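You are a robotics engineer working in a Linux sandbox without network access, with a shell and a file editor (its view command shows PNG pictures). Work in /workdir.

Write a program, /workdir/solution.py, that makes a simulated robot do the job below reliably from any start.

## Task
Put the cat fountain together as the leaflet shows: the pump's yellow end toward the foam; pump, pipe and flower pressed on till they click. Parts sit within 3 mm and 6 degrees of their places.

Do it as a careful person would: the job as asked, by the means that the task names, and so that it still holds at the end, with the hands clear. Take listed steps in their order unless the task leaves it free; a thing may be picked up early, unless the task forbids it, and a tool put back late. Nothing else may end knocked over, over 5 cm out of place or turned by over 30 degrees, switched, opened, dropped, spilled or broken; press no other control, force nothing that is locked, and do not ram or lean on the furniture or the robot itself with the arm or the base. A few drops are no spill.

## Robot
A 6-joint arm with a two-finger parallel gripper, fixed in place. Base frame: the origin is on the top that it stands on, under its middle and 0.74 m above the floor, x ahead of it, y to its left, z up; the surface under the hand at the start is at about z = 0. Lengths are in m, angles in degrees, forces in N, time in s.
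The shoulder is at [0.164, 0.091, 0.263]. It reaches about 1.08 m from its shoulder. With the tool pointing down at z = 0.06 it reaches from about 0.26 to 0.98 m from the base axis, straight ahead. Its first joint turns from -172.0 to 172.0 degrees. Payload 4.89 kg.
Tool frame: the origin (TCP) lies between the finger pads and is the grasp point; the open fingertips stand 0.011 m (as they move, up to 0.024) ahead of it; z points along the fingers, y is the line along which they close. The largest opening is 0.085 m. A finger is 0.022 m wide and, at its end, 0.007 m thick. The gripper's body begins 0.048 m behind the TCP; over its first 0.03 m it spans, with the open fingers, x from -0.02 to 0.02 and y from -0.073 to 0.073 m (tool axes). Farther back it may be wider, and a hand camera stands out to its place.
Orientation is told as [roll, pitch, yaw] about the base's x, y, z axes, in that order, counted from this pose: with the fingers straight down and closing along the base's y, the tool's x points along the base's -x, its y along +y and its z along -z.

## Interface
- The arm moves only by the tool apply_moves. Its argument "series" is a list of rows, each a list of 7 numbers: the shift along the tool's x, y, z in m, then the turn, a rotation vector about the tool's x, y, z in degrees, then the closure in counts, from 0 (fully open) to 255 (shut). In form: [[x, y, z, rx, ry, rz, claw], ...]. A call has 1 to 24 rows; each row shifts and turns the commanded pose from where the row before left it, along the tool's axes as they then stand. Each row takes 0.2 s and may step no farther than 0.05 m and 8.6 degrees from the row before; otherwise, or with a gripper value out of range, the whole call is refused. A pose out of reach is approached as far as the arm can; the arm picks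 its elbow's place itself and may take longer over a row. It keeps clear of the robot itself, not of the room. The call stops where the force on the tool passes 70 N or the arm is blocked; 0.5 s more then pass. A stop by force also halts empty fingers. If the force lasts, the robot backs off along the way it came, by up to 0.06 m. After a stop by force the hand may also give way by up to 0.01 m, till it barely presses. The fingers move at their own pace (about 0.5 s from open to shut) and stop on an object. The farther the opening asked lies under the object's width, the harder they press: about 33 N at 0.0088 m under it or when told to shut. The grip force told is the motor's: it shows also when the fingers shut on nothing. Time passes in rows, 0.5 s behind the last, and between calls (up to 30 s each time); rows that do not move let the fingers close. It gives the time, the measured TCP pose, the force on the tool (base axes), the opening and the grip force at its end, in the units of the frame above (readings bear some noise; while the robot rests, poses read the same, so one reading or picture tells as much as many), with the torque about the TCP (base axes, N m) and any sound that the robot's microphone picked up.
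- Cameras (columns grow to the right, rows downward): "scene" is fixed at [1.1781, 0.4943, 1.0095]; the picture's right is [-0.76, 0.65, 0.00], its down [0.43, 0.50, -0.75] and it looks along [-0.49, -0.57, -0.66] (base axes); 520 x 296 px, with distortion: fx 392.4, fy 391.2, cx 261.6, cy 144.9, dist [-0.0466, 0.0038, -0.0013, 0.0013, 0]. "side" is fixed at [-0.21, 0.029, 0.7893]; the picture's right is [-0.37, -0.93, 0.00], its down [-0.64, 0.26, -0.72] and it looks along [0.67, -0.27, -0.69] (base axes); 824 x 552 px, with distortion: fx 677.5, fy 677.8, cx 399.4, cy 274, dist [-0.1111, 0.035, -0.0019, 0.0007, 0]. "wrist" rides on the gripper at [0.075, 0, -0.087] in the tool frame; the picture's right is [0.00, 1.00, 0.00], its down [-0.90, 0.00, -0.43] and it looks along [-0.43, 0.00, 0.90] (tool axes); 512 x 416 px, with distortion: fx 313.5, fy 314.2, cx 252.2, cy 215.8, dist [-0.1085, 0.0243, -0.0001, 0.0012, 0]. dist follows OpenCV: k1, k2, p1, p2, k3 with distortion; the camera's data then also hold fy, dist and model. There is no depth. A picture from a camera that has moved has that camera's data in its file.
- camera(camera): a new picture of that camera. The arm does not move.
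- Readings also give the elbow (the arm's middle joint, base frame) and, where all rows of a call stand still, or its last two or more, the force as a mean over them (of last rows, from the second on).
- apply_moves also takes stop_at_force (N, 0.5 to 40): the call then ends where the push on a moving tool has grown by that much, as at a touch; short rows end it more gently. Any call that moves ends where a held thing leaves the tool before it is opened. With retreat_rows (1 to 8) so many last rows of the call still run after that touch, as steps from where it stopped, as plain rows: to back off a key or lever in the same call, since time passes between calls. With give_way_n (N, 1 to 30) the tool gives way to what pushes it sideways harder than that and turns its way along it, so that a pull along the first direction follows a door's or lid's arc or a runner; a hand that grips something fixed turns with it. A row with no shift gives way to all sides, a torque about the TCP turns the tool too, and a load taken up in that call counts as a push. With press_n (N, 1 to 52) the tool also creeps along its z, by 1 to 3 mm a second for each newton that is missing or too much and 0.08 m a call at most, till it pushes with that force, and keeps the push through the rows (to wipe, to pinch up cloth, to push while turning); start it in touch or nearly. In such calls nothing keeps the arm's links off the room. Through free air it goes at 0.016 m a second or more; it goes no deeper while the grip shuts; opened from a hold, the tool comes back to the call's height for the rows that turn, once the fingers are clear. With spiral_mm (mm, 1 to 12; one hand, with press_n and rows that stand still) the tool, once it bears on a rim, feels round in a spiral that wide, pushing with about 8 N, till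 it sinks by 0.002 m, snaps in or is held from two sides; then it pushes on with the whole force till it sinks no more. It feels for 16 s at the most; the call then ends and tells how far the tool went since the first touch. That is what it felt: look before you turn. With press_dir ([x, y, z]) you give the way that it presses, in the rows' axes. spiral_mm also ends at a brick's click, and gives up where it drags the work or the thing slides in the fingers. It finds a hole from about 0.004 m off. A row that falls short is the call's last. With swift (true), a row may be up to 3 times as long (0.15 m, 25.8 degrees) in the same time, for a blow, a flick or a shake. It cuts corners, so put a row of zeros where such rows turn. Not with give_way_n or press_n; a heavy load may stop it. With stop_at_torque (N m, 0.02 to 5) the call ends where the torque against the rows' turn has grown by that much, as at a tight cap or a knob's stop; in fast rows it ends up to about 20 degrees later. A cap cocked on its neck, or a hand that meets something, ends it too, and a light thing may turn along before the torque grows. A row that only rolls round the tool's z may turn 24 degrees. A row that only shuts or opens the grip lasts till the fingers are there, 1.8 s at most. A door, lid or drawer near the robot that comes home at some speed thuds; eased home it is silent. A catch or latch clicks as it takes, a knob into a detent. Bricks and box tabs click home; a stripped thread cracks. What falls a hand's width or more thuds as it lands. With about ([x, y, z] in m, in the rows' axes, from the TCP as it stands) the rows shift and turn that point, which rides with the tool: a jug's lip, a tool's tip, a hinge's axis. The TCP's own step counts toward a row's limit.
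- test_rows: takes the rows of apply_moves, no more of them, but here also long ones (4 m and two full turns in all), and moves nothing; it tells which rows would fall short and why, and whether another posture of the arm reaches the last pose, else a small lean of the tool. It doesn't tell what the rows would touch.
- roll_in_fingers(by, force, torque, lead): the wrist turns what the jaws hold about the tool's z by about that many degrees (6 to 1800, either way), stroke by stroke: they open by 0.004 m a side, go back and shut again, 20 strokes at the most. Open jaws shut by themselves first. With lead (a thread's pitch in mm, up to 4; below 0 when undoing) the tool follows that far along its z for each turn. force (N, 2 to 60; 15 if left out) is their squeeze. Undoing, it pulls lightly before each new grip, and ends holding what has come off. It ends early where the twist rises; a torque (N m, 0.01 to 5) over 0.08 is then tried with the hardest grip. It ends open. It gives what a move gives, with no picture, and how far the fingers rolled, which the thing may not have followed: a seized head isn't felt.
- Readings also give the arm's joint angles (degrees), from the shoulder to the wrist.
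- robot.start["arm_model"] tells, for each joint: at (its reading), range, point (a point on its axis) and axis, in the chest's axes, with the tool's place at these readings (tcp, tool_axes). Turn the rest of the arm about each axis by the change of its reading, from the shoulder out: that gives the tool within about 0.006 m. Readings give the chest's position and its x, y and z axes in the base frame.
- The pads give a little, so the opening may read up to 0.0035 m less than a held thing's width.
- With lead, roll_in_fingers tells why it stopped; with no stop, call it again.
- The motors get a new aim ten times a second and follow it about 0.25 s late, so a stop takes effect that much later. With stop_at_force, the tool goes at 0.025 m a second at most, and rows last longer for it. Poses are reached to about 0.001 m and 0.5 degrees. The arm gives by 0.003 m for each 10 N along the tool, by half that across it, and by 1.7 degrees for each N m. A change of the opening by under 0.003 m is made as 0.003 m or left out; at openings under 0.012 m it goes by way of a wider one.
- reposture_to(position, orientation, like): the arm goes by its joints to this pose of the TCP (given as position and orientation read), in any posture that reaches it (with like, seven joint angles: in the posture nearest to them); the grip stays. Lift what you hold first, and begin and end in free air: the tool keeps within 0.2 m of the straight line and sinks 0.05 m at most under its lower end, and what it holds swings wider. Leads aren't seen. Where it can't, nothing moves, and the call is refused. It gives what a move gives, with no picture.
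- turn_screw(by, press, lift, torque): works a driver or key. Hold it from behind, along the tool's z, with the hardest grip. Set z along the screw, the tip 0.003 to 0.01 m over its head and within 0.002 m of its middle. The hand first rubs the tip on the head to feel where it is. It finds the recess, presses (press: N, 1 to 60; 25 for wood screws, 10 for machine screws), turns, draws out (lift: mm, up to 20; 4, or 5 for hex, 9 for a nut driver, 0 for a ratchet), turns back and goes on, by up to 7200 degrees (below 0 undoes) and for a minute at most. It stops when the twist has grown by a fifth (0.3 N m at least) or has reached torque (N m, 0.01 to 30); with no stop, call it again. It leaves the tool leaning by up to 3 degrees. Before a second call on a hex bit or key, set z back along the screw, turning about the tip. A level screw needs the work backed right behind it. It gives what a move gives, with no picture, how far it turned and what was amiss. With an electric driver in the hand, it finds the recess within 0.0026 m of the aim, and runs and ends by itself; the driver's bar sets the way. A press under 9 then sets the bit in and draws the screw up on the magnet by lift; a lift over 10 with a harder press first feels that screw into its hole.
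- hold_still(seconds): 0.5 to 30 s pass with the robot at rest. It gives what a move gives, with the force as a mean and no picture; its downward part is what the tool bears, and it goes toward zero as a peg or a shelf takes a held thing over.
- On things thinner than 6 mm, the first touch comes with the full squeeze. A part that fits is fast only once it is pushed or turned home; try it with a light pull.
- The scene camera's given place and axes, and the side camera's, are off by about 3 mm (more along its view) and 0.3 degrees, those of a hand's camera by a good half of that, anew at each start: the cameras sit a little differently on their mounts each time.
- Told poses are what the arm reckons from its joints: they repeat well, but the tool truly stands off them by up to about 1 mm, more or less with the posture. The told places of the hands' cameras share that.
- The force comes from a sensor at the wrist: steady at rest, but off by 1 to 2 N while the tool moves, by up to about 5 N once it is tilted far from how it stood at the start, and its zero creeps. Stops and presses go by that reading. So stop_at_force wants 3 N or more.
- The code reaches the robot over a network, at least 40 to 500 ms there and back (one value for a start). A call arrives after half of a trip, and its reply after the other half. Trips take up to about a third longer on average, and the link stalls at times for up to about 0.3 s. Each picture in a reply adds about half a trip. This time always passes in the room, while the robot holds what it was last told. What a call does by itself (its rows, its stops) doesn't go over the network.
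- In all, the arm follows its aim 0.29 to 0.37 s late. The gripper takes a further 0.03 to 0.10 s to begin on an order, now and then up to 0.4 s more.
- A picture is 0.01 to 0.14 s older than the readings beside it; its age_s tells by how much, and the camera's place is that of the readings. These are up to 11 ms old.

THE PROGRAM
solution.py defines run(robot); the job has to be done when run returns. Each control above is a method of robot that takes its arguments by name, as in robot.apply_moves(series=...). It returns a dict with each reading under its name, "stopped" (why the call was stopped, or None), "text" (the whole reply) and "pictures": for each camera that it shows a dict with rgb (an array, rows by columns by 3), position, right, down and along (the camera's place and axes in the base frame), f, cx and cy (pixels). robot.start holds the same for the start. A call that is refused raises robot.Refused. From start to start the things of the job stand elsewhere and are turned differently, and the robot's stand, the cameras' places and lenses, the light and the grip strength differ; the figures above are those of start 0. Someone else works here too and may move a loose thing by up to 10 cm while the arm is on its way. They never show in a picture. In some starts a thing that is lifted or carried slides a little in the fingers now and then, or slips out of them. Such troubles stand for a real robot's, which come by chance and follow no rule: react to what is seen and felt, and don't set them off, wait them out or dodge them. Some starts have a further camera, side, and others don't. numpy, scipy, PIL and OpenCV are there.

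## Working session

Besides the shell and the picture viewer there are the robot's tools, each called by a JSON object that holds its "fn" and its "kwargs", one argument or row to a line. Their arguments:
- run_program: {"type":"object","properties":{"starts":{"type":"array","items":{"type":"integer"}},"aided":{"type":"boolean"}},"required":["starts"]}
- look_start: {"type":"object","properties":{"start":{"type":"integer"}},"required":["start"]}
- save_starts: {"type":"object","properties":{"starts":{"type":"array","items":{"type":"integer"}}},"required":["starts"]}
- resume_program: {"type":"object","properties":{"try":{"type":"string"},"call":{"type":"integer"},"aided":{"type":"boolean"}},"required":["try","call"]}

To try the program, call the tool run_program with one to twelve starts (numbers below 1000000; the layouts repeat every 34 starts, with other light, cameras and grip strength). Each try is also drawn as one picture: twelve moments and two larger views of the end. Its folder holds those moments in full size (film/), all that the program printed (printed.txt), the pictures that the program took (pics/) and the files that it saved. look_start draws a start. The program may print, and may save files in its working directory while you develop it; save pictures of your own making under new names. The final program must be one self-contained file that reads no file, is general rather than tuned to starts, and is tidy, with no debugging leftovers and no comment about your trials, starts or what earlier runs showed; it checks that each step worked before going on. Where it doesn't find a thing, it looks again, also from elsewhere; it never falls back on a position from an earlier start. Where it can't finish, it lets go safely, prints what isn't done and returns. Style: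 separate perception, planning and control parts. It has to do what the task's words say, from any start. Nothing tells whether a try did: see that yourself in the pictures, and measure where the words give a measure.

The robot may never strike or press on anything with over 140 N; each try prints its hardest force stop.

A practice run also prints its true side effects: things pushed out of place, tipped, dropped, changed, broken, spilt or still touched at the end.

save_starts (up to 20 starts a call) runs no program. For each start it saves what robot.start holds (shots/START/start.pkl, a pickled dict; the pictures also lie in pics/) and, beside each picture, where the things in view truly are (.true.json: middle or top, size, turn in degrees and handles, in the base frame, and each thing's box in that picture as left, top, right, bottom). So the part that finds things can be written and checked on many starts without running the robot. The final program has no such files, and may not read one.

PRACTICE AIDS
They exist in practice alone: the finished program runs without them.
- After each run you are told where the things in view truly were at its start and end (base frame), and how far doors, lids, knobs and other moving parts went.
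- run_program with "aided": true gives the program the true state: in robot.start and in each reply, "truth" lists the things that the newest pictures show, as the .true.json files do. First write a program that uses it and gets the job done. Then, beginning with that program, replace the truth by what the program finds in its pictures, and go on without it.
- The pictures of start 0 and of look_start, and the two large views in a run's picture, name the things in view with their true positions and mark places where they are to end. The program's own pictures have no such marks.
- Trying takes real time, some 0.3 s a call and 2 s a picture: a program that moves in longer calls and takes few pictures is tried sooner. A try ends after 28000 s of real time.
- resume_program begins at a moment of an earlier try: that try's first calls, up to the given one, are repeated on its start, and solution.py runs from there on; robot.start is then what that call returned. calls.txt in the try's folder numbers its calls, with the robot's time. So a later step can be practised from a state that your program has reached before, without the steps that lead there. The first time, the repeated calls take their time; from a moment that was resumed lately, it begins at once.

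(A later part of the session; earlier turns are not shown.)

```bash
cd /workdir/dev; cat build.py devhooks.py show.sh brief.sh crop.py vw.py t_held.py slides.py; ls /workdir /workdir/*/ | head -100
```

```text
import sys,re,lib
src=lib.source()
if 'final' in sys.argv:
    src=''.join(l for l in src.splitlines(True) if not l.rstrip().endswith('#dev'))
else:
    src+=open('/workdir/dev/devhooks.py').read()
    for a in sys.argv[1:]: src+=open(a).read()
compile(src,'solution.py','exec')
open('/workdir/solution.py','w').write(src); print(len(src.splitlines()),'lines')


# ---- dev hooks
import pickle, time
np.set_printoptions(suppress=True, precision=2, linewidth=200)
NAMES={'fountain bowl':'bowl','fountain pump':'pump','foam strainer':'foam','riser pipe':'pipe','filter holder':'holder','carbon filter':'filter','drinking dish':'dish','flower spout':'flower'}
DEV = dict(truth={}, n=0, t=0.0)
def log(*a):
    _print(f"[{DEV['t']:.0f}]", *[round(float(x), 2) if isinstance(x, (float, np.floating)) else x for x in a], flush=True, file=DEV.get('file'))
import builtins; _print = builtins.print
def note_truth(reply):
    T = reply.get('truth') or []
    T = T.get('things', []) if isinstance(T, dict) else T
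    for t in T:
        if t.get('name') in NAMES:
            L = DEV['truth'].setdefault(NAMES[t['name']], [])
            L.insert(0, t); del L[(6 if t['name'] == 'carbon filter' else 1):]
def log_reply(arm, reply):
    DEV['t'] = reply.get('time_s', 0.0); note_truth(reply)
    known = ('time_s', 'position', 'orientation', 'contact_force', 'ft_torque', 'grip_width', 'finger_force', 'joint', 'elbow', 'chest', 'mean force', 'truth')
    extra = [l for l in reply.get('text', '').split('\n') if l.strip() and not l.startswith(known)]
    if extra and DEV['t']: log('   >', ' / '.join(extra)[:420].replace("the commanded pose now lies on the row's line, as far along as the tool got", ''))
def off_truth(kind, where):
    L = DEV['truth'].get(kind.name)
    if not L: return None
    c = moved(where, (0, 0, {'pipe': .0375}.get(kind.name, 0.0)))
    t = min(L, key=lambda t: np.linalg.norm(c[:2] - t['centre'][:2]))
    yaw = heading(where[:2, 2] if abs(where[2, 2]) < .5 else where[:2, 0])
    return '%.1f,%.1f,%.0f' % (*((c[:2] - t['centre'][:2]) * 1e3), wrap(yaw - t['yaw'], 360 if abs(where[2, 2]) < .5 else kind.period))
def log_view(job, picture, view):
    import sys; label = sys._getframe(2).f_code.co_name + "<" + sys._getframe(3).f_code.co_name
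    DEV['n'] += 1; r = job.room or Room(Thing(BOWL, shift(9)), Thing(LEAFLET, shift(9)))
    pickle.dump(dict(picture={k: v for k, v in picture.items() if k != 'rgb'}, png=cv2.imencode('.png', picture['rgb'])[1], tool=view.tool, opening=view.opening, mount=job.mount_error, label=label,
        bowl=r.bowl.pose, leaflet=r.leaflet.pose, loose=[(t.kind.name, t.pose) for t in r.loose], seated=[(n, t.kind.name, t.pose) for n, t in r.seated.items()],
        held=r.held and (r.held.kind.name, r.held.pose), hold=r.hold and tuple(r.hold), truth={k: list(v) for k, v in DEV['truth'].items()}), open('v%03d.pkl' % DEV['n'], 'wb'))
    log('view', DEV['n'], label)
class Spy:
    def __init__(s, robot): s.r = robot
    def __getattr__(s, name): return getattr(s.r, name)
    def camera(s, **k):
        d = s.r.camera(**k); note_truth(d); return d
_run = run
def run(robot):
    global print
    DEV['file'] = open('log.txt', 'w')
    def print(*a): _print(*a); _print(*a, file=DEV['file'], flush=True)
    _run(Spy(robot))
#!/bin/bash
# show.sh 009_37
sed -e 's/np.float64//g' -e "s/stopped in row [0-9]*: the force on the tool changed by as much as was asked;.*/TOUCH/" /workdir/runs/${1/_/_start}/log.txt | awk '/\] view /{v=$3; next} {if(v){printf "v%s ",v; v=""} print}'
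#!/bin/bash
for d in /workdir/runs/$1*; do echo "== $(basename $d)"; sed -e 's/np.float64//g' $d/log.txt | grep -E "${2:-^[^[]|CHECK|slid|snap|mount|landmarks|left the tool|thud|top }" | cut -c1-170; done
import sys; A=sys.argv; sys.argv=['x']
exec(open('/workdir/dev/vw.py').read().split("if __name__")[0])
f=float(A[1]); box=tuple(map(int,A[2].split(','))); ims=[]
for a in A[3:]:
    run,n=a.split(':'); bare=n.endswith('b'); n=int(n.rstrip('b'))
    v,r,d=loadv(run,n); im=overlay(v,r,[] if bare else r.fountain()+r.loose+([r.held] if r.held else []),f,box)
    cv2.putText(im,f"{run} {n} {d['label']}"[:34],(5,18),0,.55,(255,255,0),2); ims.append(im)
save('a',grid(ims,max(1,int(1600/ims[0].shape[1]))))
import lib,sys,glob,pickle; exec(lib.source()); exec(open('/workdir/dev/devhooks.py').read())
from vis import gam,grid,save
K={k.name:k for k in (BOWL,PUMP,FOAM,PIPE,HOLDER,FILTER,DISH,FLOWER,LEAFLET)}
def loadv(run,n):
    d=pickle.load(open(glob.glob(f'/workdir/runs/{run.replace("_","_start")}{"" if "_" in run else "*"}/v{n:03d}.pkl')[0],'rb'))
    v=View(dict(d['picture'],rgb=cv2.imdecode(d['png'],1)),d['tool'],d['opening']); v.camera=v.told@d['mount']
    r=Room(Thing(BOWL,d['bowl']),Thing(LEAFLET,d['leaflet'])); r.loose=[Thing(K[k],p) for k,p in d['loose']]; r.seated={n:Thing(K[k],p) for n,k,p in d['seated']}
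    r.held=d['held'] and Thing(K[d['held'][0]],d['held'][1]); DEV['truth']=d['truth']; r.hold=d['hold'] and Hold(*d['hold'])
    return v,r,d
def overlay(v,r,things,f=1.5,box=None,g=0.7):
    im=cv2.resize(gam(v.rgb,g),None,fx=f,fy=f,interpolation=cv2.INTER_CUBIC)
    for t in things:
        place=inverse(v.camera)@t.pose; i,p=t.kind.shape.visible(place,v.blockers(r.screens(t)))
        for u in v.pixels(moved(place,p)):
            if np.abs(u).max()<2000: cv2.circle(im,tuple(np.rint(((u+0.5)*f-0.5)*8).astype(int)),7,(255,0,0) if t is not r.held else (255,0,255),-1,cv2.LINE_AA,3)
    if box: im=im[int(box[1]*f):int(box[3]*f),int(box[0]*f):int(box[2]*f)]
    return np.ascontiguousarray(im)
if __name__=='__main__':
    ims=[]; f=float(sys.argv[2])
    for n in map(int,sys.argv[3:]):
        v,r,d=loadv(sys.argv[1],n); im=overlay(v,r,r.fountain()+r.loose+([r.held] if r.held else []),f)
        cv2.putText(im,f"{n} {d['label']}",(5,18),0,.6,(255,255,0),2); ims.append(im)
    save('a',grid(ims,max(1,int(1600/(512*f)))))
import sys,glob; A=sys.argv; sys.argv=['x']
exec(open('/workdir/dev/vw.py').read().split("if __name__")[0])
for run in A[2:]:
  for path in sorted(glob.glob('/workdir/runs/'+run.replace('_','_start')+'*')):
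    run=path.split('/')[-1].replace('_start','_'); print('==',run); prev=False
    for f in sorted(glob.glob(path+'/v*.pkl')):
        n=int(f[-7:-4]); v,r,d=loadv(run,n)
        if not r.held or r.held.kind.name not in A[1]: prev=False; continue
        if not prev: grasp=r.hold.tool; k=0
        prev=True; k+=1
        if k>3: continue
        DEV['t']=n; f,slid=measure_held(v,r,v.tool@inverse(grasp))
        if slid: grasp=inverse(f.pose)@v.tool
import sys,glob; A=sys.argv; sys.argv=['x']
exec(open('/workdir/dev/vw.py').read().split("if __name__")[0])
for run in sorted(glob.glob(f'/workdir/runs/{A[1]}*')):
    print(run); prev=None
    for f in sorted(glob.glob(run+'/v*.pkl')):
        d=pickle.load(open(f,'rb'))
        if not d['held']: prev=None; continue
        L=d['truth'].get(d['held'][0]); t=min(L[:2],key=lambda t:np.linalg.norm(np.array(t['centre'])-d['tool'][:3,3]))
        c=moved(inverse(d['tool']),t['centre'])*1e3
        if prev is None or np.abs(c-prev).max()>1.5 or abs(t['tilt']-pt)>2 and d['held'][0]!='pipe': print('  ',f[-7:-4],d['held'][0],d['label'][11:],c.round(1),'tilt',t['tilt'],round(tilt(d['tool'])),'' if prev is None else 'CHANGE')
        prev=c; pt=t['tilt']
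print(t)
/workdir:
dev
pics
runs
shots
solution.py
start0

/workdir/dev/:
a.png
b.png
ba.py
ba2.py
brief.sh
build.py
c.png
common.py
crop.py
d.png
devhooks.py
exl.py
explore_lib.py
kin.py
lay.py
layouts.txt
leaflets.pkl
lib.py
m2.py
proto_models.py
rect.py
selfcol.py
sheet0.png
sheet1.png
sheet2.png
show.sh
slides.py
src
src_v1
t_col.py
t_dbg.py
t_find.py
t_held.py
t_hue.py
t_leaf.py
t_plan.py
t_pole.py
t_self.py
t_stand.py
vis.py
vw.py

/workdir/pics/:

/workdir/runs/:
002_start1
004_start3
005_start31
006_start17
007_start17
008_start36
009_start37
009_start38
009_start39
009_start40

/workdir/shots/:
0
1
10
11
12
13
14
15
16
17
18
19
2
20
21
22
23
24
25
26
27
28
29
3
30
31
32
33
4
5
6
7
8
9
```

```bash
cd /workdir/dev; ./show.sh 009_38 | cut -c1-190 | head -230
```

```text
[0] landmarks 0.5813 0.7899 -6.8,-6.0,-1
v1 [10] bowl [0.74, 0.53, 0.52, 0.38] 0.3,0.9,-1
v2 [16] bowl [0.42, 0.38, 0.3, 0.23] -1.0,-3.3,-0
v3 [22] bowl [0.78, 0.58, 0.57, 0.47] -1.2,-0.3,-1
[22] mount [0.41 0.94 0.53] [ 0.27  0.05 -0.08] [(0.6593235770484466), (0.5005666060385302)] -0.3,-0.0,-0
v4 [25] spot [('foam', 0.61, '0.3,-0.4,-5'), ('holder', 0.62, '-1.7,0.6,0'), ('holder', 0.36, '27.4,-105.4,2'), ('dish', 0.58, '-1.5,0.6,0')]
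[25] missing ['pump', 'pipe', 'filter', 'filter', 'flower']
v5 [35] spot [('filter', 0.79, '0.3,1.0,-0'), ('filter', 0.78, '0.8,0.0,0'), ('pipe', 0.42, '0.3,2.2,-1'), ('pipe', 0.33, '0.2,-0.8,-178'), ('pipe', 0.22, '94.8,66.2,123'), ('pipe', 0.21, '9
[35] missing ['pump']
v6 [47] spot [('foam', 0.79, '0.7,0.4,-2'), ('pump', 0.65, '0.3,-0.6,-2'), ('dish', 0.7, '-0.4,-0.1,0')]
[47] missing []
[47] PLAN pump True 0.6502 10.0053 10.0
v7 [57] lying pump 0.6443 0.1,-2.2,0 1.5678
v8 [60] lying pump 0.6138 0.7,-2.5,0 0.7177
[66] gripped 0.048 0.048
v9 [67] held pump firm [-0.49  0.17 -0.63] [-0.04 -0.14  0.09] 0.5021
[67] held pump slid [-1.29  0.55 -0.18] [0.79 1.24 1.02] 0.5367
v10 [72] held pump firm [-0.39 -0.51 -0.19] [ 0.01 -0.1  -0.01] 0.5391
[72] fountain [ 0.71  0.29  0.03 -0.18] 0.4297 520 0.4,0.2,-0
v11 [74] held pump firm [-0.5  -0.12 -0.33] [ 0.01 -0.11 -0.09] 0.3709
[74] fountain [-0.59  0.29 -0.05  0.07] 0.399 242 -0.2,0.6,-0
[78]    > TOUCH
[78] touch pump [-0.22  0.16  6.12] [ 0.11 -0.22  0.29] [ 0.7  1.9 -1.2] True
[79]    > TOUCH
[79] touch pump [-0.1   0.53  0.82] [ 0.21 -0.12  0.01] [1.  1.7 1.3] True
[81] push [0.4 5.1 6.7] 0.1
[82] push [ 1.1  4.6 11.3] 0.2
[83] push [-0.2  5.4 17.1] 0.3
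[85]    > heard: snap
[85] push [-1.7  8.3 21. ] 1.3
v12 [90] fountain [ 0.07 -0.27 -0.08  0.01] 0.4675 633 -0.1,0.3,-1
[90] CHECK pump [-0.01  0.47 -0.65] [ 0.3  -0.79 -0.58] 0.6321 True
[90] PLAN foam True 0.0195 0.0154 0.0
v13 [95] lying foam 0.7906 0.8,-1.2,-0 1.5797
v14 [97] lying foam 0.7911 1.3,-1.2,-0 0.5839
[102] gripped 0.0316 0.036
v15 [104] held foam firm [-0.02  0.   -0.01] [ 0.   -0.01 -0.  ] 0.0249
[104] held foam slid [ 2.   -0.    2.88] [ 0.01 -2.42 -0.04] 0.6872
v16 [107] held foam firm [-0.23 -0.01 -0.16] [ 0.01 -0.06 -0.02] 0.564
[107] fountain [ 0.58 -0.98  0.1   0.21] 0.606 446 0.4,-0.7,-0
v17 [110] held foam firm [-0.18 -0.09 -0.11] [ 0.02 -0.04 -0.02] 0.5865
[110] held foam slid [-1.14  0.06  1.21] [-0.06 -2.15 -0.01] 0.7321
[110] fountain [-0.33 -0.28  0.25 -0.08] 0.4343 262 0.0,-1.0,-0
[112]    > TOUCH
[112] touch foam [0.16 0.53 6.98] [-0.05 -0.13  0.22] [ 0.5 -0.2  0.4] True
v18 [115] held foam firm [-0.17 -0.05 -0.22] [ 0.02  0.12 -0.03] 0.4782
[115] held foam slid [-0.65 -0.1  -0.1 ] [0.14 2.78 0.13] 0.6783
[115] fountain [-0.15 -0.2  -0.06  0.12] 0.4713 265 -0.1,-1.2,-0
[118]    > TOUCH
[118] touch foam [-0.26  0.19  7.82] [-0.1  -0.11  0.14] [ 0.3  0.2 -0.1] True
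v19 [120] held foam firm [-0.62  0.04 -0.32] [-0.   -0.36 -0.01] 0.6572
[120] held foam slid [-1.    0.13  0.23] [-0.14 -1.06  0.08] 0.78
[120] fountain [0.18 0.18 0.08 0.  ] 0.4243 255 0.1,-1.0,-0
[123]    > TOUCH
[123] touch foam [-0.4   0.04  5.55] [-0.14  0.15 -0.03] [0.2 0.  0.3] True
v20 [126] held foam firm [-0.57 -0.   -0.53] [-0.   -0.06  0.03] 0.6976
[126] held foam slid [-0.6  -0.   -0.89] [0.04 0.58 0.08] 0.7727
[126] fountain [-0.04  0.01  0.21 -0.11] 0.4661 260 0.0,-1.0,0
[129]    > TOUCH
[129] touch foam [-0.78  0.3   3.72] [ 0.3  -0.13 -0.3 ] [0.1 0.3 0.3] True
v21 [131] held foam firm [-0.3  -0.   -0.16] [-0.01 -0.17  0.03] 0.2801
[131] held foam slid [-0.56 -0.   -2.73] [0.01 3.44 0.3 ] 0.7462
[131] fountain [ 0.07 -0.13 -0.2  -0.02] 0.4341 267 0.1,-1.1,-0
[134]    > TOUCH
[134] touch foam [-0.45  0.9   8.16] [0.12 0.03 0.09] [0.2 0.2 0.2] True
v22 [136] held foam firm [0.56 0.   0.47] [ 0.    0.09 -0.01] 0.6215
[136] fountain [ 0.01  0.27 -0.13  0.14] 0.421 239 0.1,-0.9,-0
[140]    > TOUCH
[140] touch foam [-0.    0.2   6.17] [ 0.12 -0.06  0.23] [ 0.2  0.2 -0.3] True
v23 [142] held foam firm [-0.08 -0.   -0.07] [-0.   -0.01  0.01] 0.6494
[142] fountain [-0.12 -0.55 -0.01 -0.  ] 0.4197 262 -0.1,-1.4,-0
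[145]    > TOUCH
[145] touch foam [ 0.25 -0.56  5.52] [-0.29 -0.06  0.13] [ 0.2 -0.1  0. ] True
v24 [147] held foam firm [-0. -0. -0.] [-0. -0.  0.] 0.0001
[147] held foam slid [-1.42 -0.   -4.48] [0.02 3.41 0.07] 0.7283
[147] fountain [ 0.13  0.46 -0.07  0.09] 0.4551 228 0.1,-1.0,-0
foam: the part cannot go in as it is held
v25 [147] held foam firm [ 0.03  0.   -0.03] [ 0.    0.05 -0.  ] 0.7165
v26 [153] held foam firm [0.09 0.   0.06] [-0.    0.03  0.01] 0.5625
[153] held foam slid [ 1.14  0.   -1.24] [-0.01  2.45 -0.11] 0.8134
[157]    > TOUCH
v27 [162] fountain [-0.44  0.54 -0.19 -0.15] 0.6493 525 -0.3,-0.4,-1
[162] PLAN foam True 0.018 0.0439 0.0
v28 [165] lying foam 0.8075 0.2,-1.1,-0 1.1604
v29 [167] lying foam 0.8313 0.9,-1.1,0 0.7703
[173] gripped 0.0316 0.036
v30 [174] held foam firm [-0.08 -0.   -0.01] [-0.02 -0.08  0.08] 0.832
v31 [178] held foam firm [-0.27 -0.   -0.2 ] [-0.02 -0.06  0.07] 0.6442
[178] held foam slid [ 0.08  0.   -4.38] [ 0.04  5.69 -0.11] 0.7132
[178] fountain [ 0.7  -0.31  0.05  0.22] 0.6086 432 0.4,-0.7,-0
v32 [180] held foam firm [-0.18 -0.   -0.16] [-0.02 -0.02  0.06] 0.6801
[180] fountain [-0.35 -0.5   0.19  0.08] 0.4095 256 -0.0,-1.2,-0
[184]    > TOUCH
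[184] touch foam [-0.53 -0.14 -1.32] [ 0.08 -0.08  0.13] [ 0.8  0.4 -0.9] True
v33 [188] fountain [-0.07  0.46 -0.33  0.25] 0.5521 456 -0.0,-0.8,-1
[188] CHECK foam [ 0.9   0.25 -1.49] [0.14 0.22 0.32] 0.5802 False
[188] PLAN pipe True 2.5467 54.9986 37.6
v34 [194] lying pipe 0.5679 -0.2,-0.4,0 2.6974
v35 [197] lying pipe 0.5317 -0.0,-0.8,0 0.4947
[202] gripped 0.018 0.018
v36 [204] held pipe firm [0.32 0.26 0.04] [-0.09  0.25  0.11] 0.4892
v37 [212] held pipe firm [-0.47  0.03 -0.43] [-0.05 -0.14  0.09] 0.5375
[212] fountain [ 0.24 -1.05  0.    0.21] 0.615 489 0.1,-1.8,-1
v38 [214] held pipe firm [-0.44  0.48 -0.39] [-0.13 -0.13  0.14] 0.416
[214] fountain [0.18 0.36 0.01 0.32] 0.5529 426 0.3,-1.5,-1
[217]    > TOUCH
[217] touch pipe [0.27 0.54 2.33] [0.27 0.07 0.04] [ 0.6 -1.6 -0.4] True
v39 [221] fountain [-0.15  0.19  0.15  0.02] 0.6152 746 0.2,-1.3,-0
[221] CHECK pipe [-0.38  0.77  2.58] [ 0.14 -0.15 -0.09] 0.5935 False
[229]    > TOUCH
[229] top -1.5708
[230] push [0.2 0.6 5.2] 0.1
[231] push [-0.3  0.8 10.6] 0.3
[233] push [ 0.3  1.3 14.6] 0.5
[234]    > heard: snap
[234] push [-1.2  0.7 17.9] 1.6
v40 [239] fountain [ 0.02  0.57 -0.37 -0.21] 0.6069 576 0.2,-0.7,-1
[239] PLAN filter holder True 0.068 0.0703 0.0
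v41 [246] lying holder 0.808 -1.1,-0.4,-0 2.5013
v42 [248] lying holder 0.8124 -1.1,-0.4,-0 0.0734
[254] gripped 0.032 0.032
v43 [256] held holder firm [ 0.    0.11 -0.27] [0.08 0.09 0.17] 0.8044
v44 [261] held holder firm [-0.33  0.4  -0.19] [-0.02  0.02  0.16] 0.8022
[261] fountain [-0.16 -0.8   0.35  0.01] 0.8101 168 0.0,-1.5,-0
v45 [263] held holder firm [-0.3   0.32 -0.16] [0.01 0.05 0.15] 0.7987
[263] fountain [ 0.2  -0.24  0.    0.01] 0.8082 167 0.2,-1.7,-0
[267]    > TOUCH
[267] touch holder [-0.74  0.17 51.15] [ 0.25 -0.01 -0.28] [0.  0.6 0.8] True
[268]    > TOUCH
[268] touch holder [-0.74  0.27 50.65] [ 0.25 -0.01 -0.28] [ 0.5  0.5 -1.1] True
v46 [271] held holder firm [-0.3   0.29  0.16] [ 0.05 -0.02  0.16] 0.804
[271] fountain [-0.13  0.12 -0.01  0.01] 0.816 166 0.1,-1.6,-0
[278]    > TOUCH
[278] touch holder [-0.68  0.45  0.73] [0.02 0.15 0.12] [-0.3  0.2  0.4] True
v47 [282] fountain [-0.15 -0.01 -0.   -0.08] 0.7155 1276 -0.1,-1.6,-0
[282] CHECK filter holder [0.34 0.86 1.13] [0.22 0.03 0.12] 0.8193 False
[282] PLAN first filter True 0.125 0.0024 0.0
v48 [287] lying filter 0.8482 -1.4,0.0,0 2.2772
v49 [290] lying filter 0.7693 -1.7,-0.3,0 0.4632
[296] gripped 0.042 0.042
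v50 [297] held filter firm [ 0.08 -0.03 -0.01] [0.   0.05 0.18] 0.1395
[297] held filter slid [-1.88  0.21  8.87] [-0.15 -9.56  1.55] 0.35
first filter: the part has left the fingers
[297] PLAN first filter True 0.1246 0.0023 0.0
v51 [301] lying filter 0.8421 -1.5,0.6,-0 1.7982
v52 [303] lying filter 0.8236 -1.8,0.2,-0 0.563
[309] gripped 0.042 0.042
v53 [311] held filter firm [ 0.45 -0.31 -0.02] [ 0.03  0.05 -0.38] 0.7716
v54 [318] held filter firm [ 0.19  0.44 -0.11] [-0.03  0.02 -0.35] 0.7139
[318] fountain [ 0.23 -0.55 -0.16 -0.28] 0.5852 623 0.1,-2.2,-1
v55 [319] held filter firm [ 0.34  0.26 -0.04] [-0.02 -0.12 -0.28] 0.7338
[319] fountain [-0.11  0.29  0.05 -0.46] 0.5674 551 0.0,-1.9,-1
[324]    > TOUCH
[324] touch filter [-0.03 -0.25  0.2 ] [-0.08 -0.28  0.06] [ 0.2 -0.1  1.3] True
v56 [328] fountain [-0.    0.19  0.12  0.1 ] 0.6016 1209 0.0,-1.7,-0
[328] CHECK first filter [ 0.42  0.93 -0.7 ] [-0.38  0.09  0.01] 0.751 False
v57 [331] spot []
[331] missing ['filter']
v58 [335] spot []
[335] missing ['filter']
v59 [338] spot [('filter', 0.79, '0.1,0.2,-1')]
[338] missing []
[338] PLAN second filter True 0.121 0.0041 0.0
v60 [343] lying filter 0.8564 0.5,-0.3,-1 0.6534
v61 [346] lying filter 0.8438 0.5,-0.6,-1 0.2628
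[352] gripped 0.042 0.042
v62 [353] held filter firm [ 0.16  0.23 -0.62] [-0.02  0.15 -0.07] 0.7699
v63 [359] held filter firm [ 0.65  0.42 -0.62] [-0.02  0.04  0.01] 0.6697
[359] fountain [-0.26 -0.2   0.27  0.11] 0.4699 512 -0.2,-1.9,-0
v64 [360] held filter firm [ 0.58  0.27 -0.63] [-0.01 -0.13 -0.01] 0.6899
[360] fountain [-0.19 -0.52 -0.3  -0.17] 0.4938 444 -0.5,-2.4,-0
[365]    > TOUCH
[365] touch filter [ 0.88 -0.28  0.12] [-0.23 -0.11 -0.11] [ 0.5 -0.7  1.2] True
v65 [369] fountain [-0.14  1.18  0.1   0.5 ] 0.4797 1006 -0.5,-1.2,-0
[369] CHECK second filter [ 0.99  0.13 -0.75] [-0.68 -0.15 -0.23] 0.7857 False
[369] PLAN dish True 0.0267 0.023 0.0
v66 [372] lying dish 0.7106 -0.5,-0.9,0 0.7683
v67 [375] lying dish 0.6455 -0.4,-1.6,0 0.6889
[381] gripped 0.044 0.044
v68 [382] held dish firm [0.47 0.16 0.14] [-0.    0.07  0.15] 0.6027
[382] held dish slid [ 0.98  0.44 -0.77] [-0.12  0.42  0.13] 0.6463
v69 [387] held dish firm [ 0.3  0.3 -0. ] [0.02 0.06 0.19] 0.6506
[387] held dish slid [ 0.84  0.5  -0.98] [-0.14  0.39  0.15] 0.713
[387] fountain [0. 0. 0. 0.] 0.0 0 -0.5,-1.2,-0
v70 [388] held dish firm [ 0.28  0.26 -0.04] [0.03 0.08 0.18] 0.6569
[388] held dish slid [ 0.82  0.42 -1.02] [-0.13  0.46  0.14] 0.7179
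[388] fountain [0. 0. 0. 0.] 0.0 0 -0.5,-1.2,-0
[394]    > TOUCH
[394] touch dish [-0.09 -0.2   0.25] [-0.22  0.13 -0.3 ] [ 0.1 -0.3 -1.5] True
v71 [399] fountain [-0.83 -0.05  0.03 -0.19] 0.622 504 -1.3,-1.2,-0
[399] CHECK dish [0.7  0.49 0.33] [ 0.37 -0.07 -0.21] 0.7468 False
[399] PLAN flower True 0.0164 0.0049 0.0
v72 [404] lying flower 0.7187 -0.9,-0.6,-1 1.4307
v73 [406] lying flower 0.6958 -1.2,-1.0,-1 0.5632
[412] gripped 0.054 0.0475
flower: the fingers did not close on the part
[414] PLAN flower True 0.0168 0.0313 0.0
v74 [416] lying flower 0.7099 -0.5,-0.4,-1 0.6864
v75 [418] lying flower 0.6967 -0.6,-0.8,-1 0.4846
[424] gripped 0.054 0.0475
flower: the fingers did not close on the part
[427] PLAN flower True 0.0167 0.0619 0.0
v76 [429] lying flower 0.7223 -0.9,-0.5,-0 1.735
v77 [431] lying flower 0.6991 -1.1,-0.9,-1 0.5639
[437] gripped 0.054 0.0475
flower: the fingers did not close on the part
[439] PLAN flower True 0.0168 0.1024 0.0
v78 [441] lying flower 0.7169 -0.6,0.4,-1 0.6748
v79 [444] lying flower 0.694 -0.5,-0.2,-1 0.6542
[449] gripped 0.054 0.0475
flower: the fingers did not close on the part
[452] PLAN flower True 0.0169 0.1501 0.0
v80 [454] lying flower 0.7155 -0.1,0.2,-0 1.4186
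v81 [456] lying flower 0.7001 -0.3,-0.6,-0 0.7779
[462] gripped 0.054 0.0475
flower: the fingers did not close on the part
[464] PLAN flower True 0.0168 0.1963 0.0
v82 [466] lying flower 0.7286 -0.7,-0.2,-0 1.664
v83 [468] lying flower 0.704 -0.7,-0.7,-0 0.5447
[474] gripped 0.054 0.0475
flower: the fingers did not close on the part
[476] PLAN flower True 0.0169 0.242 0.0
v84 [478] lying flower 0.7224 -0.9,-0.5,-0 0.8736
v85 [481] lying flower 0.7054 -0.8,-0.9,-0 0.4273
[486] gripped 0.054 0.0475
flower: the fingers did not close on the part
[489] PLAN flower True 0.0167 0.287 0.0
v86 [491] lying flower 0.7145 -1.0,0.4,-0 0.867
v87 [493] lying flower 0.7176 -1.0,0.0,-0 0.3431
[499] gripped 0.054 0.0475
```

```bash
cd /workdir/dev; ls /workdir/runs/009_start38 | head -30; cat /workdir/shots/3/pics/000_scene.true.json | head -120; ls /workdir/start0/pics
```

```text
calls.txt
film
film.png
log.txt
pics
printed.txt
solution.py
v001.pkl
v002.pkl
v003.pkl
v004.pkl
v005.pkl
v006.pkl
v007.pkl
v008.pkl
v009.pkl
v010.pkl
v011.pkl
v012.pkl
v013.pkl
v014.pkl
v015.pkl
v016.pkl
v017.pkl
v018.pkl
v019.pkl
v020.pkl
v021.pkl
v022.pkl
v023.pkl
{"time_s": 0.0, "things": [{"name": "fountain bowl", "centre": [0.519, -0.172, 0.035], "size": [0.2, 0.15, 0.07], "yaw": -86.0, "tilt": 0, "foot_top_z": [0.0, 0.07], "box": [241, 114, 314, 180]}, {"name": "foam strainer", "centre": [0.937, -0.117, 0.014], "size": [0.018, 0.036, 0.028], "yaw": 71.0, "tilt": 0, "foot_top_z": [0.0, 0.028], "box": [195, 247, 209, 262]}, {"name": "filter holder", "centre": [0.277, -0.268, 0.015], "size": [0.188, 0.138, 0.03], "yaw": 171.0, "tilt": 0, "foot_top_z": [0.0, 0.03], "box": [266, 81, 323, 122]}, {"name": "carbon filter", "centre": [0.378, -0.43, 0.008], "size": [0.042, 0.1, 0.016], "yaw": 172.0, "tilt": 0, "foot_top_z":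 [0.0, 0.016], "box": [236, 85, 259, 105]}, {"name": "carbon filter", "centre": [0.549, -0.396, 0.008], "size": [0.042, 0.1, 0.016], "yaw": 116.0, "tilt": 0, "foot_top_z": [0.0, 0.016], "box": [215, 112, 234, 137]}, {"name": "drinking dish", "centre": [0.722, -0.39, 0.017], "size": [0.2, 0.15, 0.034], "yaw": 86.0, "tilt": 0, "foot_top_z": [0.0, 0.034], "box": [157, 127, 227, 187]}, {"name": "fountain pump", "centre": [0.834, -0.216, 0.02], "size": [0.048, 0.036, 0.04], "yaw": -132.0, "tilt": 0, "foot_top_z": [0.0, 0.04], "box": [196, 197, 210, 217]}, {"name": "riser pipe", "centre": [0.291, -0.082, 0.011], "size": [0.024, 0.024, 0.075], "yaw": 55.0, "tilt": 93, "foot_top_z": [-0.003, 0.024], "box": [327, 114, 339, 133]}, {"name": "flower spout", "centre": [0.229, -0.48, 0.014], "size": [0.054, 0.054, 0.028], "yaw": -79.0, "tilt": 0, "foot_top_z": [0.0, 0.028], "box": [255, 65, 268, 74]}, {"name": "leaflet", "centre": [0.514, -0.624, 0.133], "size": [0.42, 0.193, 0.265], "yaw": 178.0, "tilt": 0, "foot_top_z": [0.0, 0.265], "box": [112, 7, 243, 136]}]}000_scene.json
000_scene.png
000_side.json
000_side.png
000_wrist.json
000_wrist.png
```

```bash
cd /workdir/dev; python3 crop.py 4 186,220,316,370 009_38:15b 009_38:16b 009_38:17b 009_38:15 009_38:16 009_38:17
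```

```text
(no output)
```

View /workdir/dev/a.png

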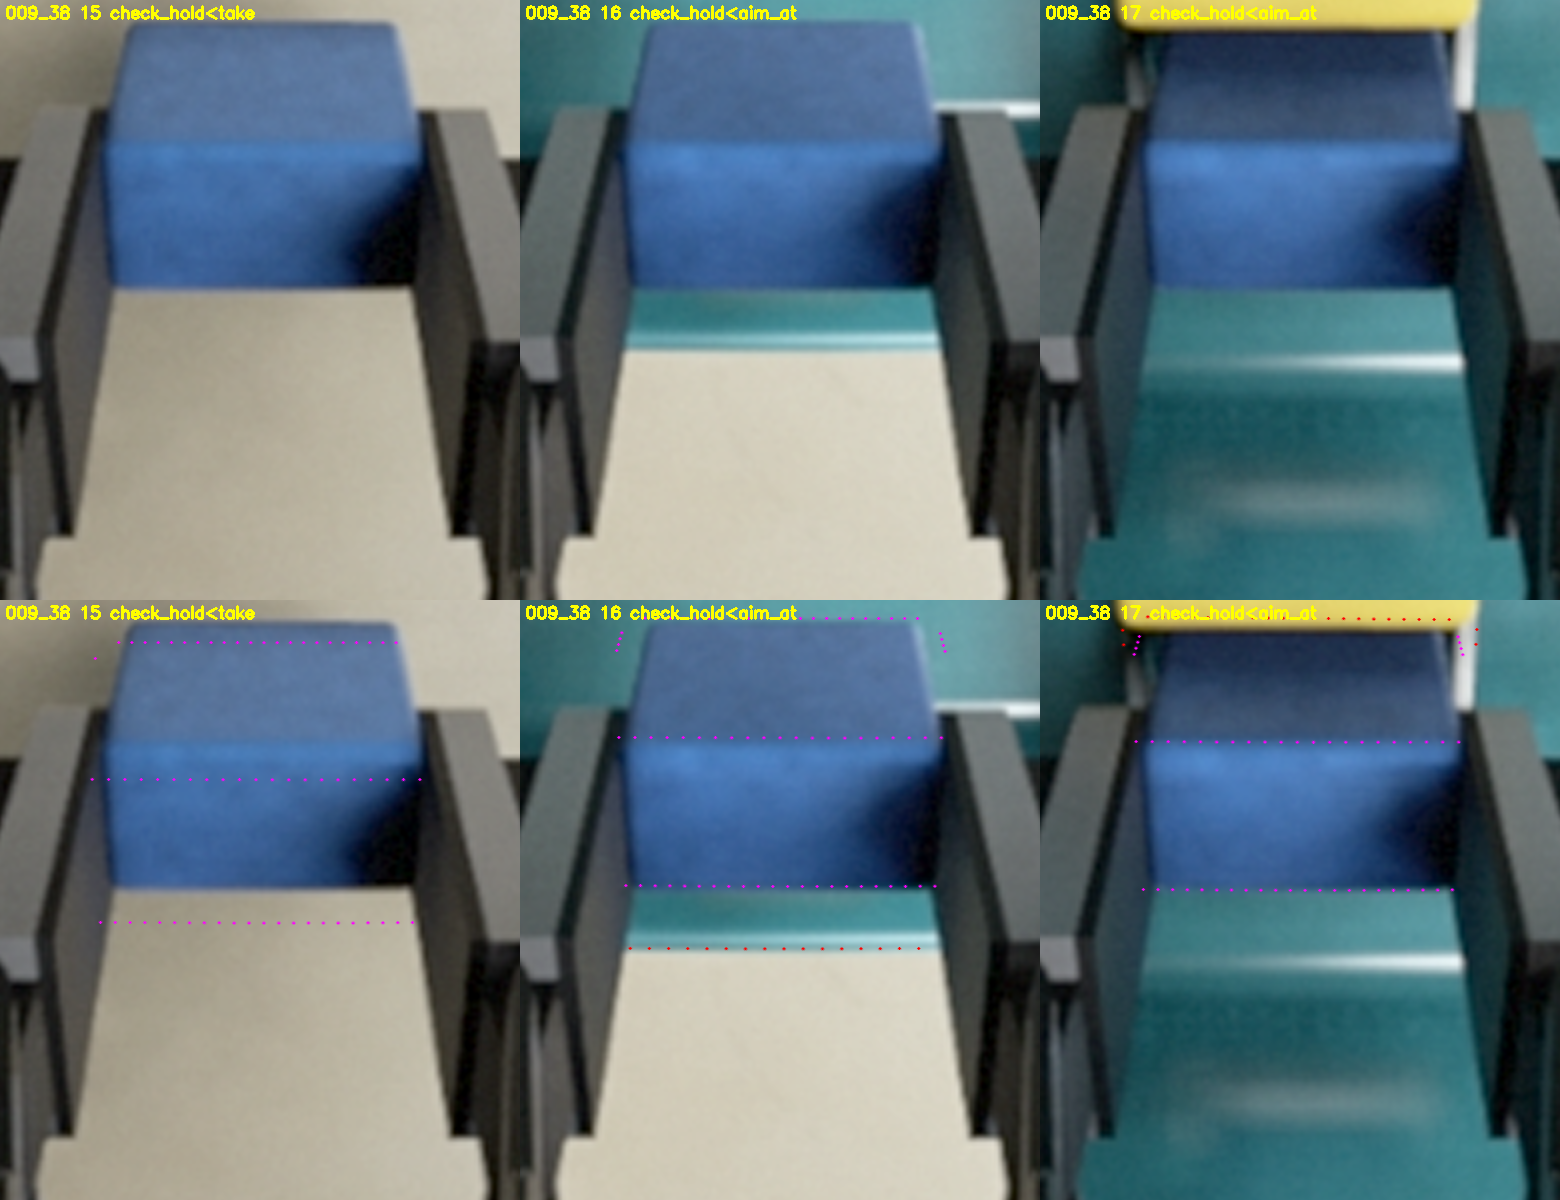

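```bash
cd /workdir/dev; for c in 0.0 0.25; do sed -i "s/0.0018, crease=[0-9.]*)/0.0018, crease=$c)/" src/a2_parts.py; echo "=== crease $c"; python3 t_held.py foam 008 009 | cut -c1-120; done
```

```text
=== crease 0.0
== 008_36
[16] held foam firm [-0.37  0.78 -0.04] [ 0.   -0.13  0.  ] 0.78
[17] held foam firm [0.02 0.62 0.04] [ 0.01  0.01 -0.01] 0.71
[18] held foam firm [0.21 0.25 0.09] [-0.01  0.01  0.02] 0.64
[18] held foam slid [ 0.13  0.14 -5.61] [-0.01  0.66 -0.01] 0.69
== 009_37
[22] held foam firm [-0.77  0.05 -0.25] [-0.01 -0.12  0.01] 0.86
[23] held foam firm [-0.71 -0.15 -0.27] [ 0.   -0.07  0.01] 0.6
[23] held foam slid [ 0.1  -0.18 -2.85] [0.01 0.51 0.01] 0.75
[24] held foam firm [-0.41 -0.   -0.21] [-0.01 -0.01  0.02] 0.7
[24] held foam slid [0.03 0.   1.52] [-0.02  0.    0.06] 0.8
[30] held foam firm [-0.78 -0.16 -0.21] [ 0.   -0.18  0.02] 0.84
[31] held foam firm [-0.89 -0.05 -0.31] [ 0.   -0.13 -0.  ] 0.69
[31] held foam slid [-0.2  -0.07 -1.58] [ 0.02 -0.35 -0.04] 0.75
[32] held foam firm [ 0.02 -0.    0.01] [ 0.01  0.   -0.05] 0.63
[38] held foam firm [ 0.15 -0.13  0.14] [ 0.01 -0.08 -0.01] 0.85
[38] held foam slid [-0.19 -0.12  0.75] [ 0.01 -0.43 -0.02] 0.89
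[39] held foam firm [-0.39  0.   -0.17] [-0.   -0.    0.02] 0.74
[40] held foam firm [ 0.19 -0.    0.1 ] [ 0.    0.02 -0.01] 0.82
[46] held foam firm [-0.67 -0.6  -0.17] [-0.   -0.12 -0.02] 0.85
[47] held foam firm [-0.86  0.13 -0.33] [-0.01 -0.09  0.02] 0.66
[47] held foam slid [-0.13  0.13 -1.72] [-0.02 -0.22  0.05] 0.75
[48] held foam firm [0.27 0.   0.14] [ 0.    0.01 -0.01] 0.72
[54] held foam firm [-0.19 -0.2  -0.05] [ 0.   -0.05  0.02] 0.89
[55] held foam firm [-0.16 -0.09 -0.13] [0.   0.07 0.02] 0.69
[55] held foam slid [ 0.18 -0.09 -0.8 ] [0.   0.33 0.04] 0.73
[55] held foam slidfree [-0.19 -0.15 -2.93] [0.08 5.11 0.07] 0.78
[56] held foam firm [-0.23 -0.02 -0.11] [-0.   -0.01  0.01] 0.58
[64] held foam firm [-0.33 -0.   -0.13] [-0.   -0.03  0.01] 0.34
[64] held foam slid [-0.18  0.   -5.46] [ 0.01 -0.14 -0.05] 0.53
[64] held foam slidfree [-3.25  0.12 -1.62] [ -0.03 -11.31  -0.56] 0.61
[65] held foam firm [-0.01  0.   -0.  ] [-0.  0.  0.] 0.01
[65] held foam slid [ 0.55 -0.02  7.27] [-0.    0.42  0.01] 0.51
[65] held foam slidfree [-5.1   0.   -8.17] [ 0.08  2.43 -0.29] 0.82
[66] held foam firm [ 0.06 -0.    0.01] [-0.    0.01  0.01] 0.3
[66] held foam slid [ 0.22 -0.04  8.3 ] [-0.02 -0.07  0.09] 0.75
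== 009_38
[15] held foam firm [-0.12  0.59  0.01] [-0.   -0.02  0.01] 0.3
[15] held foam slid [-0.1   0.58  5.27] [ 0.   -0.03  0.  ] 0.86
[16] held foam firm [-0.22 -0.14 -0.09] [ 0.01 -0.03 -0.  ] 0.72
[17] held foam firm [-0.18  0.12 -0.06] [-0.01 -0.03  0.  ] 0.66
[30] held foam firm [-0.09  0.08  0.01] [-0.01 -0.05  0.05] 0.88
[31] held foam firm [-0.31 -0.12 -0.08] [-0.   -0.05  0.05] 0.72
[32] held foam firm [-0.21  0.07 -0.08] [-0.01 -0.02  0.05] 0.54
== 009_39
[16] held foam firm [-0.17  0.18 -0.01] [-0.01 -0.07  0.01] 0.82
[17] held foam firm [-0.05 -0.01  0.01] [ 0.01 -0.02 -0.03] 0.76
[18] held foam firm [-0.18  0.16 -0.11] [-0.   -0.03 -0.01] 0.54
== 009_40
[23] held foam firm [-0.08  0.13  0.03] [-0.01 -0.09  0.02] 0.87
[24] held foam firm [-0.4  -0.22 -0.16] [ 0.01  0.   -0.  ] 0.77
[24] held foam slid [-0.03 -0.2  -0.81] [0.01 0.08 0.01] 0.81
[25] held foam firm [-0.19 -0.21 -0.07] [ 0.01 -0.02 -0.01] 0.67
[34] held foam firm [0.29 0.09 0.16] [-0.01 -0.04  0.02] 0.86
[35] held foam firm [-0.55 -0.06 -0.21] [ 0.01 -0.04 -0.01] 0.59
[35] held foam slid [ 0.07 -0.04  1.48] [ 0.    0.23 -0.  ] 0.81
[36] held foam firm [-0.11 -0.5  -0.03] [-0.01 -0.    0.  ] 0.57
[47] held foam firm [0.75 0.06 0.27] [ 0.02  0.07 -0.  ] 0.45
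[47] held foam slidfree [ 2.75  0.66 -2.74] [ 0.34 12.37  0.48] 0.73
[48] held foam firm [-0.2  -0.09 -0.11] [ 0.01  0.07 -0.03] 0.72
[49] held foam firm [ 0.04  0.11 -0.01] [ 0.02  0.05 -0.07] 0.73
[54] held foam firm [-0.38  0.03 -0.13] [-0.  -0.1  0. ] 0.5
[54] held foam slid [ 0.05  0.14 -2.63] [-0.03  0.15  0.06] 0.7
[55] held foam firm [-0.01 -0.47 -0.06] [0.   0.04 0.  ] 0.75
[55] held foam slidfree [ 1.74  0.01 -7.94] [-0.01 10.76 -0.08] 0.83
[56] held foam firm [-0.07 -0.68 -0.05] [ 0.02 -0.04 -0.05] 0.73
[56] held foam slid [ 0.09 -0.64 -0.25] [ 0.03 -0.16 -0.09] 0.78
[63] held foam firm [0.38 0.05 0.24] [-0.   -0.09  0.01] 0.76
[63] held foam slid [-0.2   0.03  1.37] [-0.01 -0.51  0.02] 0.87
[64] held foam firm [-0.03 -0.22 -0.06] [ 0.01  0.09 -0.  ] 0.78
[64] held foam slid [ 0.15 -0.19 -0.46] [ 0.02  0.5  -0.01] 0.81
[65] held foam firm [-0.26 -0.09 -0.13] [ 0.01 -0.02 -0.01] 0.68
[65] held foam slidfree [ 0.58 -0.29 -1.24] [ 0.17  1.46 -0.06] 0.74
[72] held foam firm [0.04 0.11 0.1 ] [-0.01 -0.1   0.01] 0.83
[72] held foam slid [-0.27  0.09  0.68] [-0.01 -0.55  0.01] 0.87
[73] held foam firm [-0.32 -0.07 -0.12] [ 0.01 -0.   -0.02] 0.81
[74] held foam firm [-0.45 -0.   -0.23] [-0.01 -0.04  0.02] 0.36
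[74] held foam slid [-0.05 -0.   -2.37] [-0.01 -0.02  0.05] 0.88
=== crease 0.25
== 008_36
[16] held foam firm [-0.33  0.79 -0.03] [ 0.   -0.16  0.01] 0.74
[17] held foam firm [0.03 0.62 0.05] [ 0.01 -0.01 -0.01] 0.66
[18] held foam firm [0.24 0.25 0.1 ] [-0.01 -0.    0.02] 0.56
[18] held foam slidfree [0.25 0.72 0.49] [ 0.3  -3.34 -0.06] 0.62
== 009_37
[22] held foam firm [-0.74  0.05 -0.24] [-0.01 -0.16  0.01] 0.78
[23] held foam firm [-0.62 -0.16 -0.23] [ 0.01 -0.12  0.01] 0.53
[23] held foam slid [ 0.05 -0.18 -2.87] [0.02 0.71 0.  ] 0.69
[24] held foam firm [-0.39 -0.   -0.2 ] [-0.01 -0.01  0.03] 0.6
[24] held foam slid [0.07 0.   1.55] [-0.01 -0.16  0.05] 0.66
[30] held foam firm [-0.75 -0.16 -0.21] [ 0.01 -0.21 -0.  ] 0.77
[30] held foam slid [-0.32 -0.16 -0.71] [ 0.01 -1.02 -0.01] 0.8
[30] held foam slidfree [-0.26 -0.19 -0.59] [ 0.04 -2.43  0.05] 0.85
[31] held foam firm [-0.83 -0.06 -0.29] [ 0.   -0.17 -0.  ] 0.61
[31] held foam slid [-0.16 -0.07 -1.57] [ 0.02 -0.47 -0.05] 0.68
[32] held foam firm [ 0.04 -0.    0.01] [ 0.01 -0.02 -0.04] 0.5
[32] held foam slidfree [ 0.57 -0.03 -1.39] [-0.24 -6.25  1.06] 0.56
[38] held foam firm [ 0.16 -0.13  0.13] [ 0.01 -0.1  -0.01] 0.78
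[38] held foam slid [-0.13 -0.12  0.76] [ 0.02 -0.65 -0.02] 0.82
[38] held foam slidfree [ 0.67 -0.13 -0.  ] [ 0.09 -2.5  -0.01] 0.86
[39] held foam firm [-0.39  0.   -0.17] [-0.   -0.    0.02] 0.66
[40] held foam firm [ 0.22 -0.    0.11] [ 0.   -0.01 -0.01] 0.68
[40] held foam slidfree [ 0.71 -0.   -0.03] [ 0.02 -3.28 -0.05] 0.78
[46] held foam firm [-0.64 -0.6  -0.16] [-0.   -0.16 -0.02] 0.8
[47] held foam firm [-0.8   0.13 -0.31] [-0.01 -0.13  0.02] 0.59
[47] held foam slid [-0.1   0.13 -1.68] [-0.02 -0.35  0.05] 0.68
[48] held foam firm [0.25 0.   0.13] [ 0.    0.01 -0.01] 0.58
[48] held foam slidfree [ 0.9  -0.   -0.09] [ 0.05 -4.15 -0.14] 0.66
[54] held foam firm [-0.18 -0.2  -0.05] [ 0.01 -0.07  0.02] 0.8
[55] held foam firm [-0.15 -0.09 -0.13] [0.   0.05 0.02] 0.62
[55] held foam slid [ 0.18 -0.09 -0.79] [0.   0.32 0.03] 0.65
[55] held foam slidfree [ 1.12 -0.19 -4.08] [0.1  2.73 0.08] 0.71
[56] held foam firm [-0.21 -0.02 -0.11] [-0.   -0.03  0.01] 0.52
[56] held foam slidfree [ 0.88  0.12 -1.04] [-0.13 -3.74  0.21] 0.61
[64] held foam firm [-0.33 -0.   -0.13] [-0.   -0.03  0.01] 0.3
[64] held foam slid [-0.18  0.   -5.45] [ 0.01 -0.14 -0.05] 0.46
[64] held foam slidfree [-3.27  0.13 -1.61] [ -0.03 -11.25  -0.55] 0.55
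[65] held foam firm [-0.  0. -0.] [-0.  0.  0.] 0.01
[65] held foam slid [0.58 0.01 7.22] [-0.    0.46  0.  ] 0.45
[65] held foam slidfree [-4.65  0.   -8.66] [ 0.06  1.05 -0.23] 0.78
[66] held foam firm [-0.02  0.   -0.03] [-0.    0.09  0.01] 0.31
[66] held foam slid [ 0.21 -0.05  8.16] [-0.02 -0.08  0.09] 0.6
[66] held foam slidfree [ 2.66 -0.    3.17] [ 0.   -0.39  0.17] 0.67
== 009_38
[15] held foam firm [-0.12  0.59  0.01] [-0.   -0.02  0.01] 0.28
[15] held foam slid [-0.05  0.58  5.28] [ 0.   -0.23  0.01] 0.81
[16] held foam firm [-0.19 -0.13 -0.09] [ 0.01 -0.07 -0.  ] 0.69
[17] held foam firm [-0.14  0.12 -0.06] [-0.01 -0.07  0.01] 0.62
[30] held foam firm [-0.07  0.08  0.02] [-0.01 -0.07  0.05] 0.79
[31] held foam firm [-0.28 -0.12 -0.08] [-0.   -0.1   0.05] 0.66
[32] held foam firm [-0.17  0.07 -0.08] [-0.01 -0.05  0.04] 0.49
[32] held foam slidfree [ 1.45  0.38 -1.95] [-0.35 -1.75  0.51] 0.61
== 009_39
[16] held foam firm [-0.17  0.18 -0.01] [-0.01 -0.06  0.01] 0.74
[17] held foam firm [-0.06 -0.01  0.  ] [ 0.01 -0.01 -0.03] 0.68
[18] held foam firm [-0.2   0.16 -0.12] [-0.   -0.02 -0.01] 0.45
[18] held foam slidfree [-0.63  0.29 -0.35] [ 0.    2.91 -0.33] 0.53
== 009_40
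[23] held foam firm [-0.05  0.13  0.04] [-0.01 -0.12  0.02] 0.78
[23] held foam slidfree [ 0.56  0.12 -0.38] [-0.1  -2.39  0.16] 0.84
[24] held foam firm [-0.41 -0.22 -0.17] [0.01 0.01 0.01] 0.74
[24] held foam slid [-0.04 -0.2  -0.8 ] [0.01 0.12 0.02] 0.77
[25] held foam firm [-0.06 -0.22 -0.03] [ 0.02 -0.06 -0.04] 0.64
[34] held foam firm [0.31 0.09 0.16] [-0.01 -0.05  0.02] 0.77
[34] held foam slid [-0.03  0.06  0.8 ] [-0.01 -0.34  0.03] 0.8
[34] held foam slidfree [ 1.06  0.09 -0.19] [-0.07 -2.47  0.13] 0.85
[35] held foam firm [-0.55 -0.06 -0.21] [ 0.01 -0.05 -0.01] 0.52
[35] held foam slid [ 0.01 -0.04  1.49] [0.   0.41 0.01] 0.77
[36] held foam firm [-0.04 -0.49 -0.02] [-0.01 -0.04  0.01] 0.56
[47] held foam firm [0.76 0.06 0.27] [ 0.02  0.07 -0.  ] 0.42
[47] held foam slidfree [ 2.73  0.65 -2.73] [ 0.33 12.43  0.48] 0.67
[48] held foam firm [-0.2  -0.09 -0.11] [ 0.01  0.06 -0.03] 0.66
[49] held foam firm [ 0.04  0.11 -0.01] [ 0.02  0.05 -0.07] 0.68
[54] held foam firm [-0.39  0.03 -0.13] [ 0.   -0.1  -0.01] 0.45
[54] held foam slid [ 0.05  0.14 -2.63] [-0.03  0.15  0.06] 0.62
[55] held foam firm [-0.01 -0.47 -0.06] [0.   0.04 0.  ] 0.68
[56] held foam firm [-0.07 -0.68 -0.05] [ 0.02 -0.04 -0.05] 0.68
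[56] held foam slid [ 0.09 -0.64 -0.25] [ 0.03 -0.16 -0.09] 0.71
[63] held foam firm [0.42 0.05 0.25] [-0.   -0.11  0.01] 0.69
[63] held foam slid [-0.14  0.02  1.37] [-0.01 -0.73  0.03] 0.8
[64] held foam firm [-0.08 -0.22 -0.08] [0.01 0.12 0.  ] 0.74
[64] held foam slid [ 0.14 -0.19 -0.53] [0.01 0.61 0.01] 0.78
[64] held foam slidfree [-0.07 -0.22 -0.43] [0.08 1.62 0.16] 0.8
[65] held foam firm [-0.24 -0.09 -0.13] [ 0.   -0.06  0.  ] 0.65
[65] held foam slid [ 0.06 -0.09 -0.53] [ 0.01 -0.23 -0.  ] 0.69
[72] held foam firm [0.07 0.11 0.11] [-0.01 -0.12  0.01] 0.75
[72] held foam slid [-0.21  0.09  0.65] [-0.01 -0.71  0.02] 0.79
[72] held foam slidfree [0.32 0.1  0.25] [-0.04 -2.55  0.03] 0.84
[73] held foam firm [-0.31 -0.07 -0.12] [ 0.01 -0.01 -0.01] 0.77
[74] held foam firm [-0.45 -0.   -0.23] [-0.01 -0.04  0.02] 0.36
[74] held foam slid [-0.03 -0.   -2.35] [-0.01 -0.11  0.04] 0.71
[74] held foam slidfree [-0.54 -0.   -1.77] [-0.1  -2.12  0.34] 0.85
```

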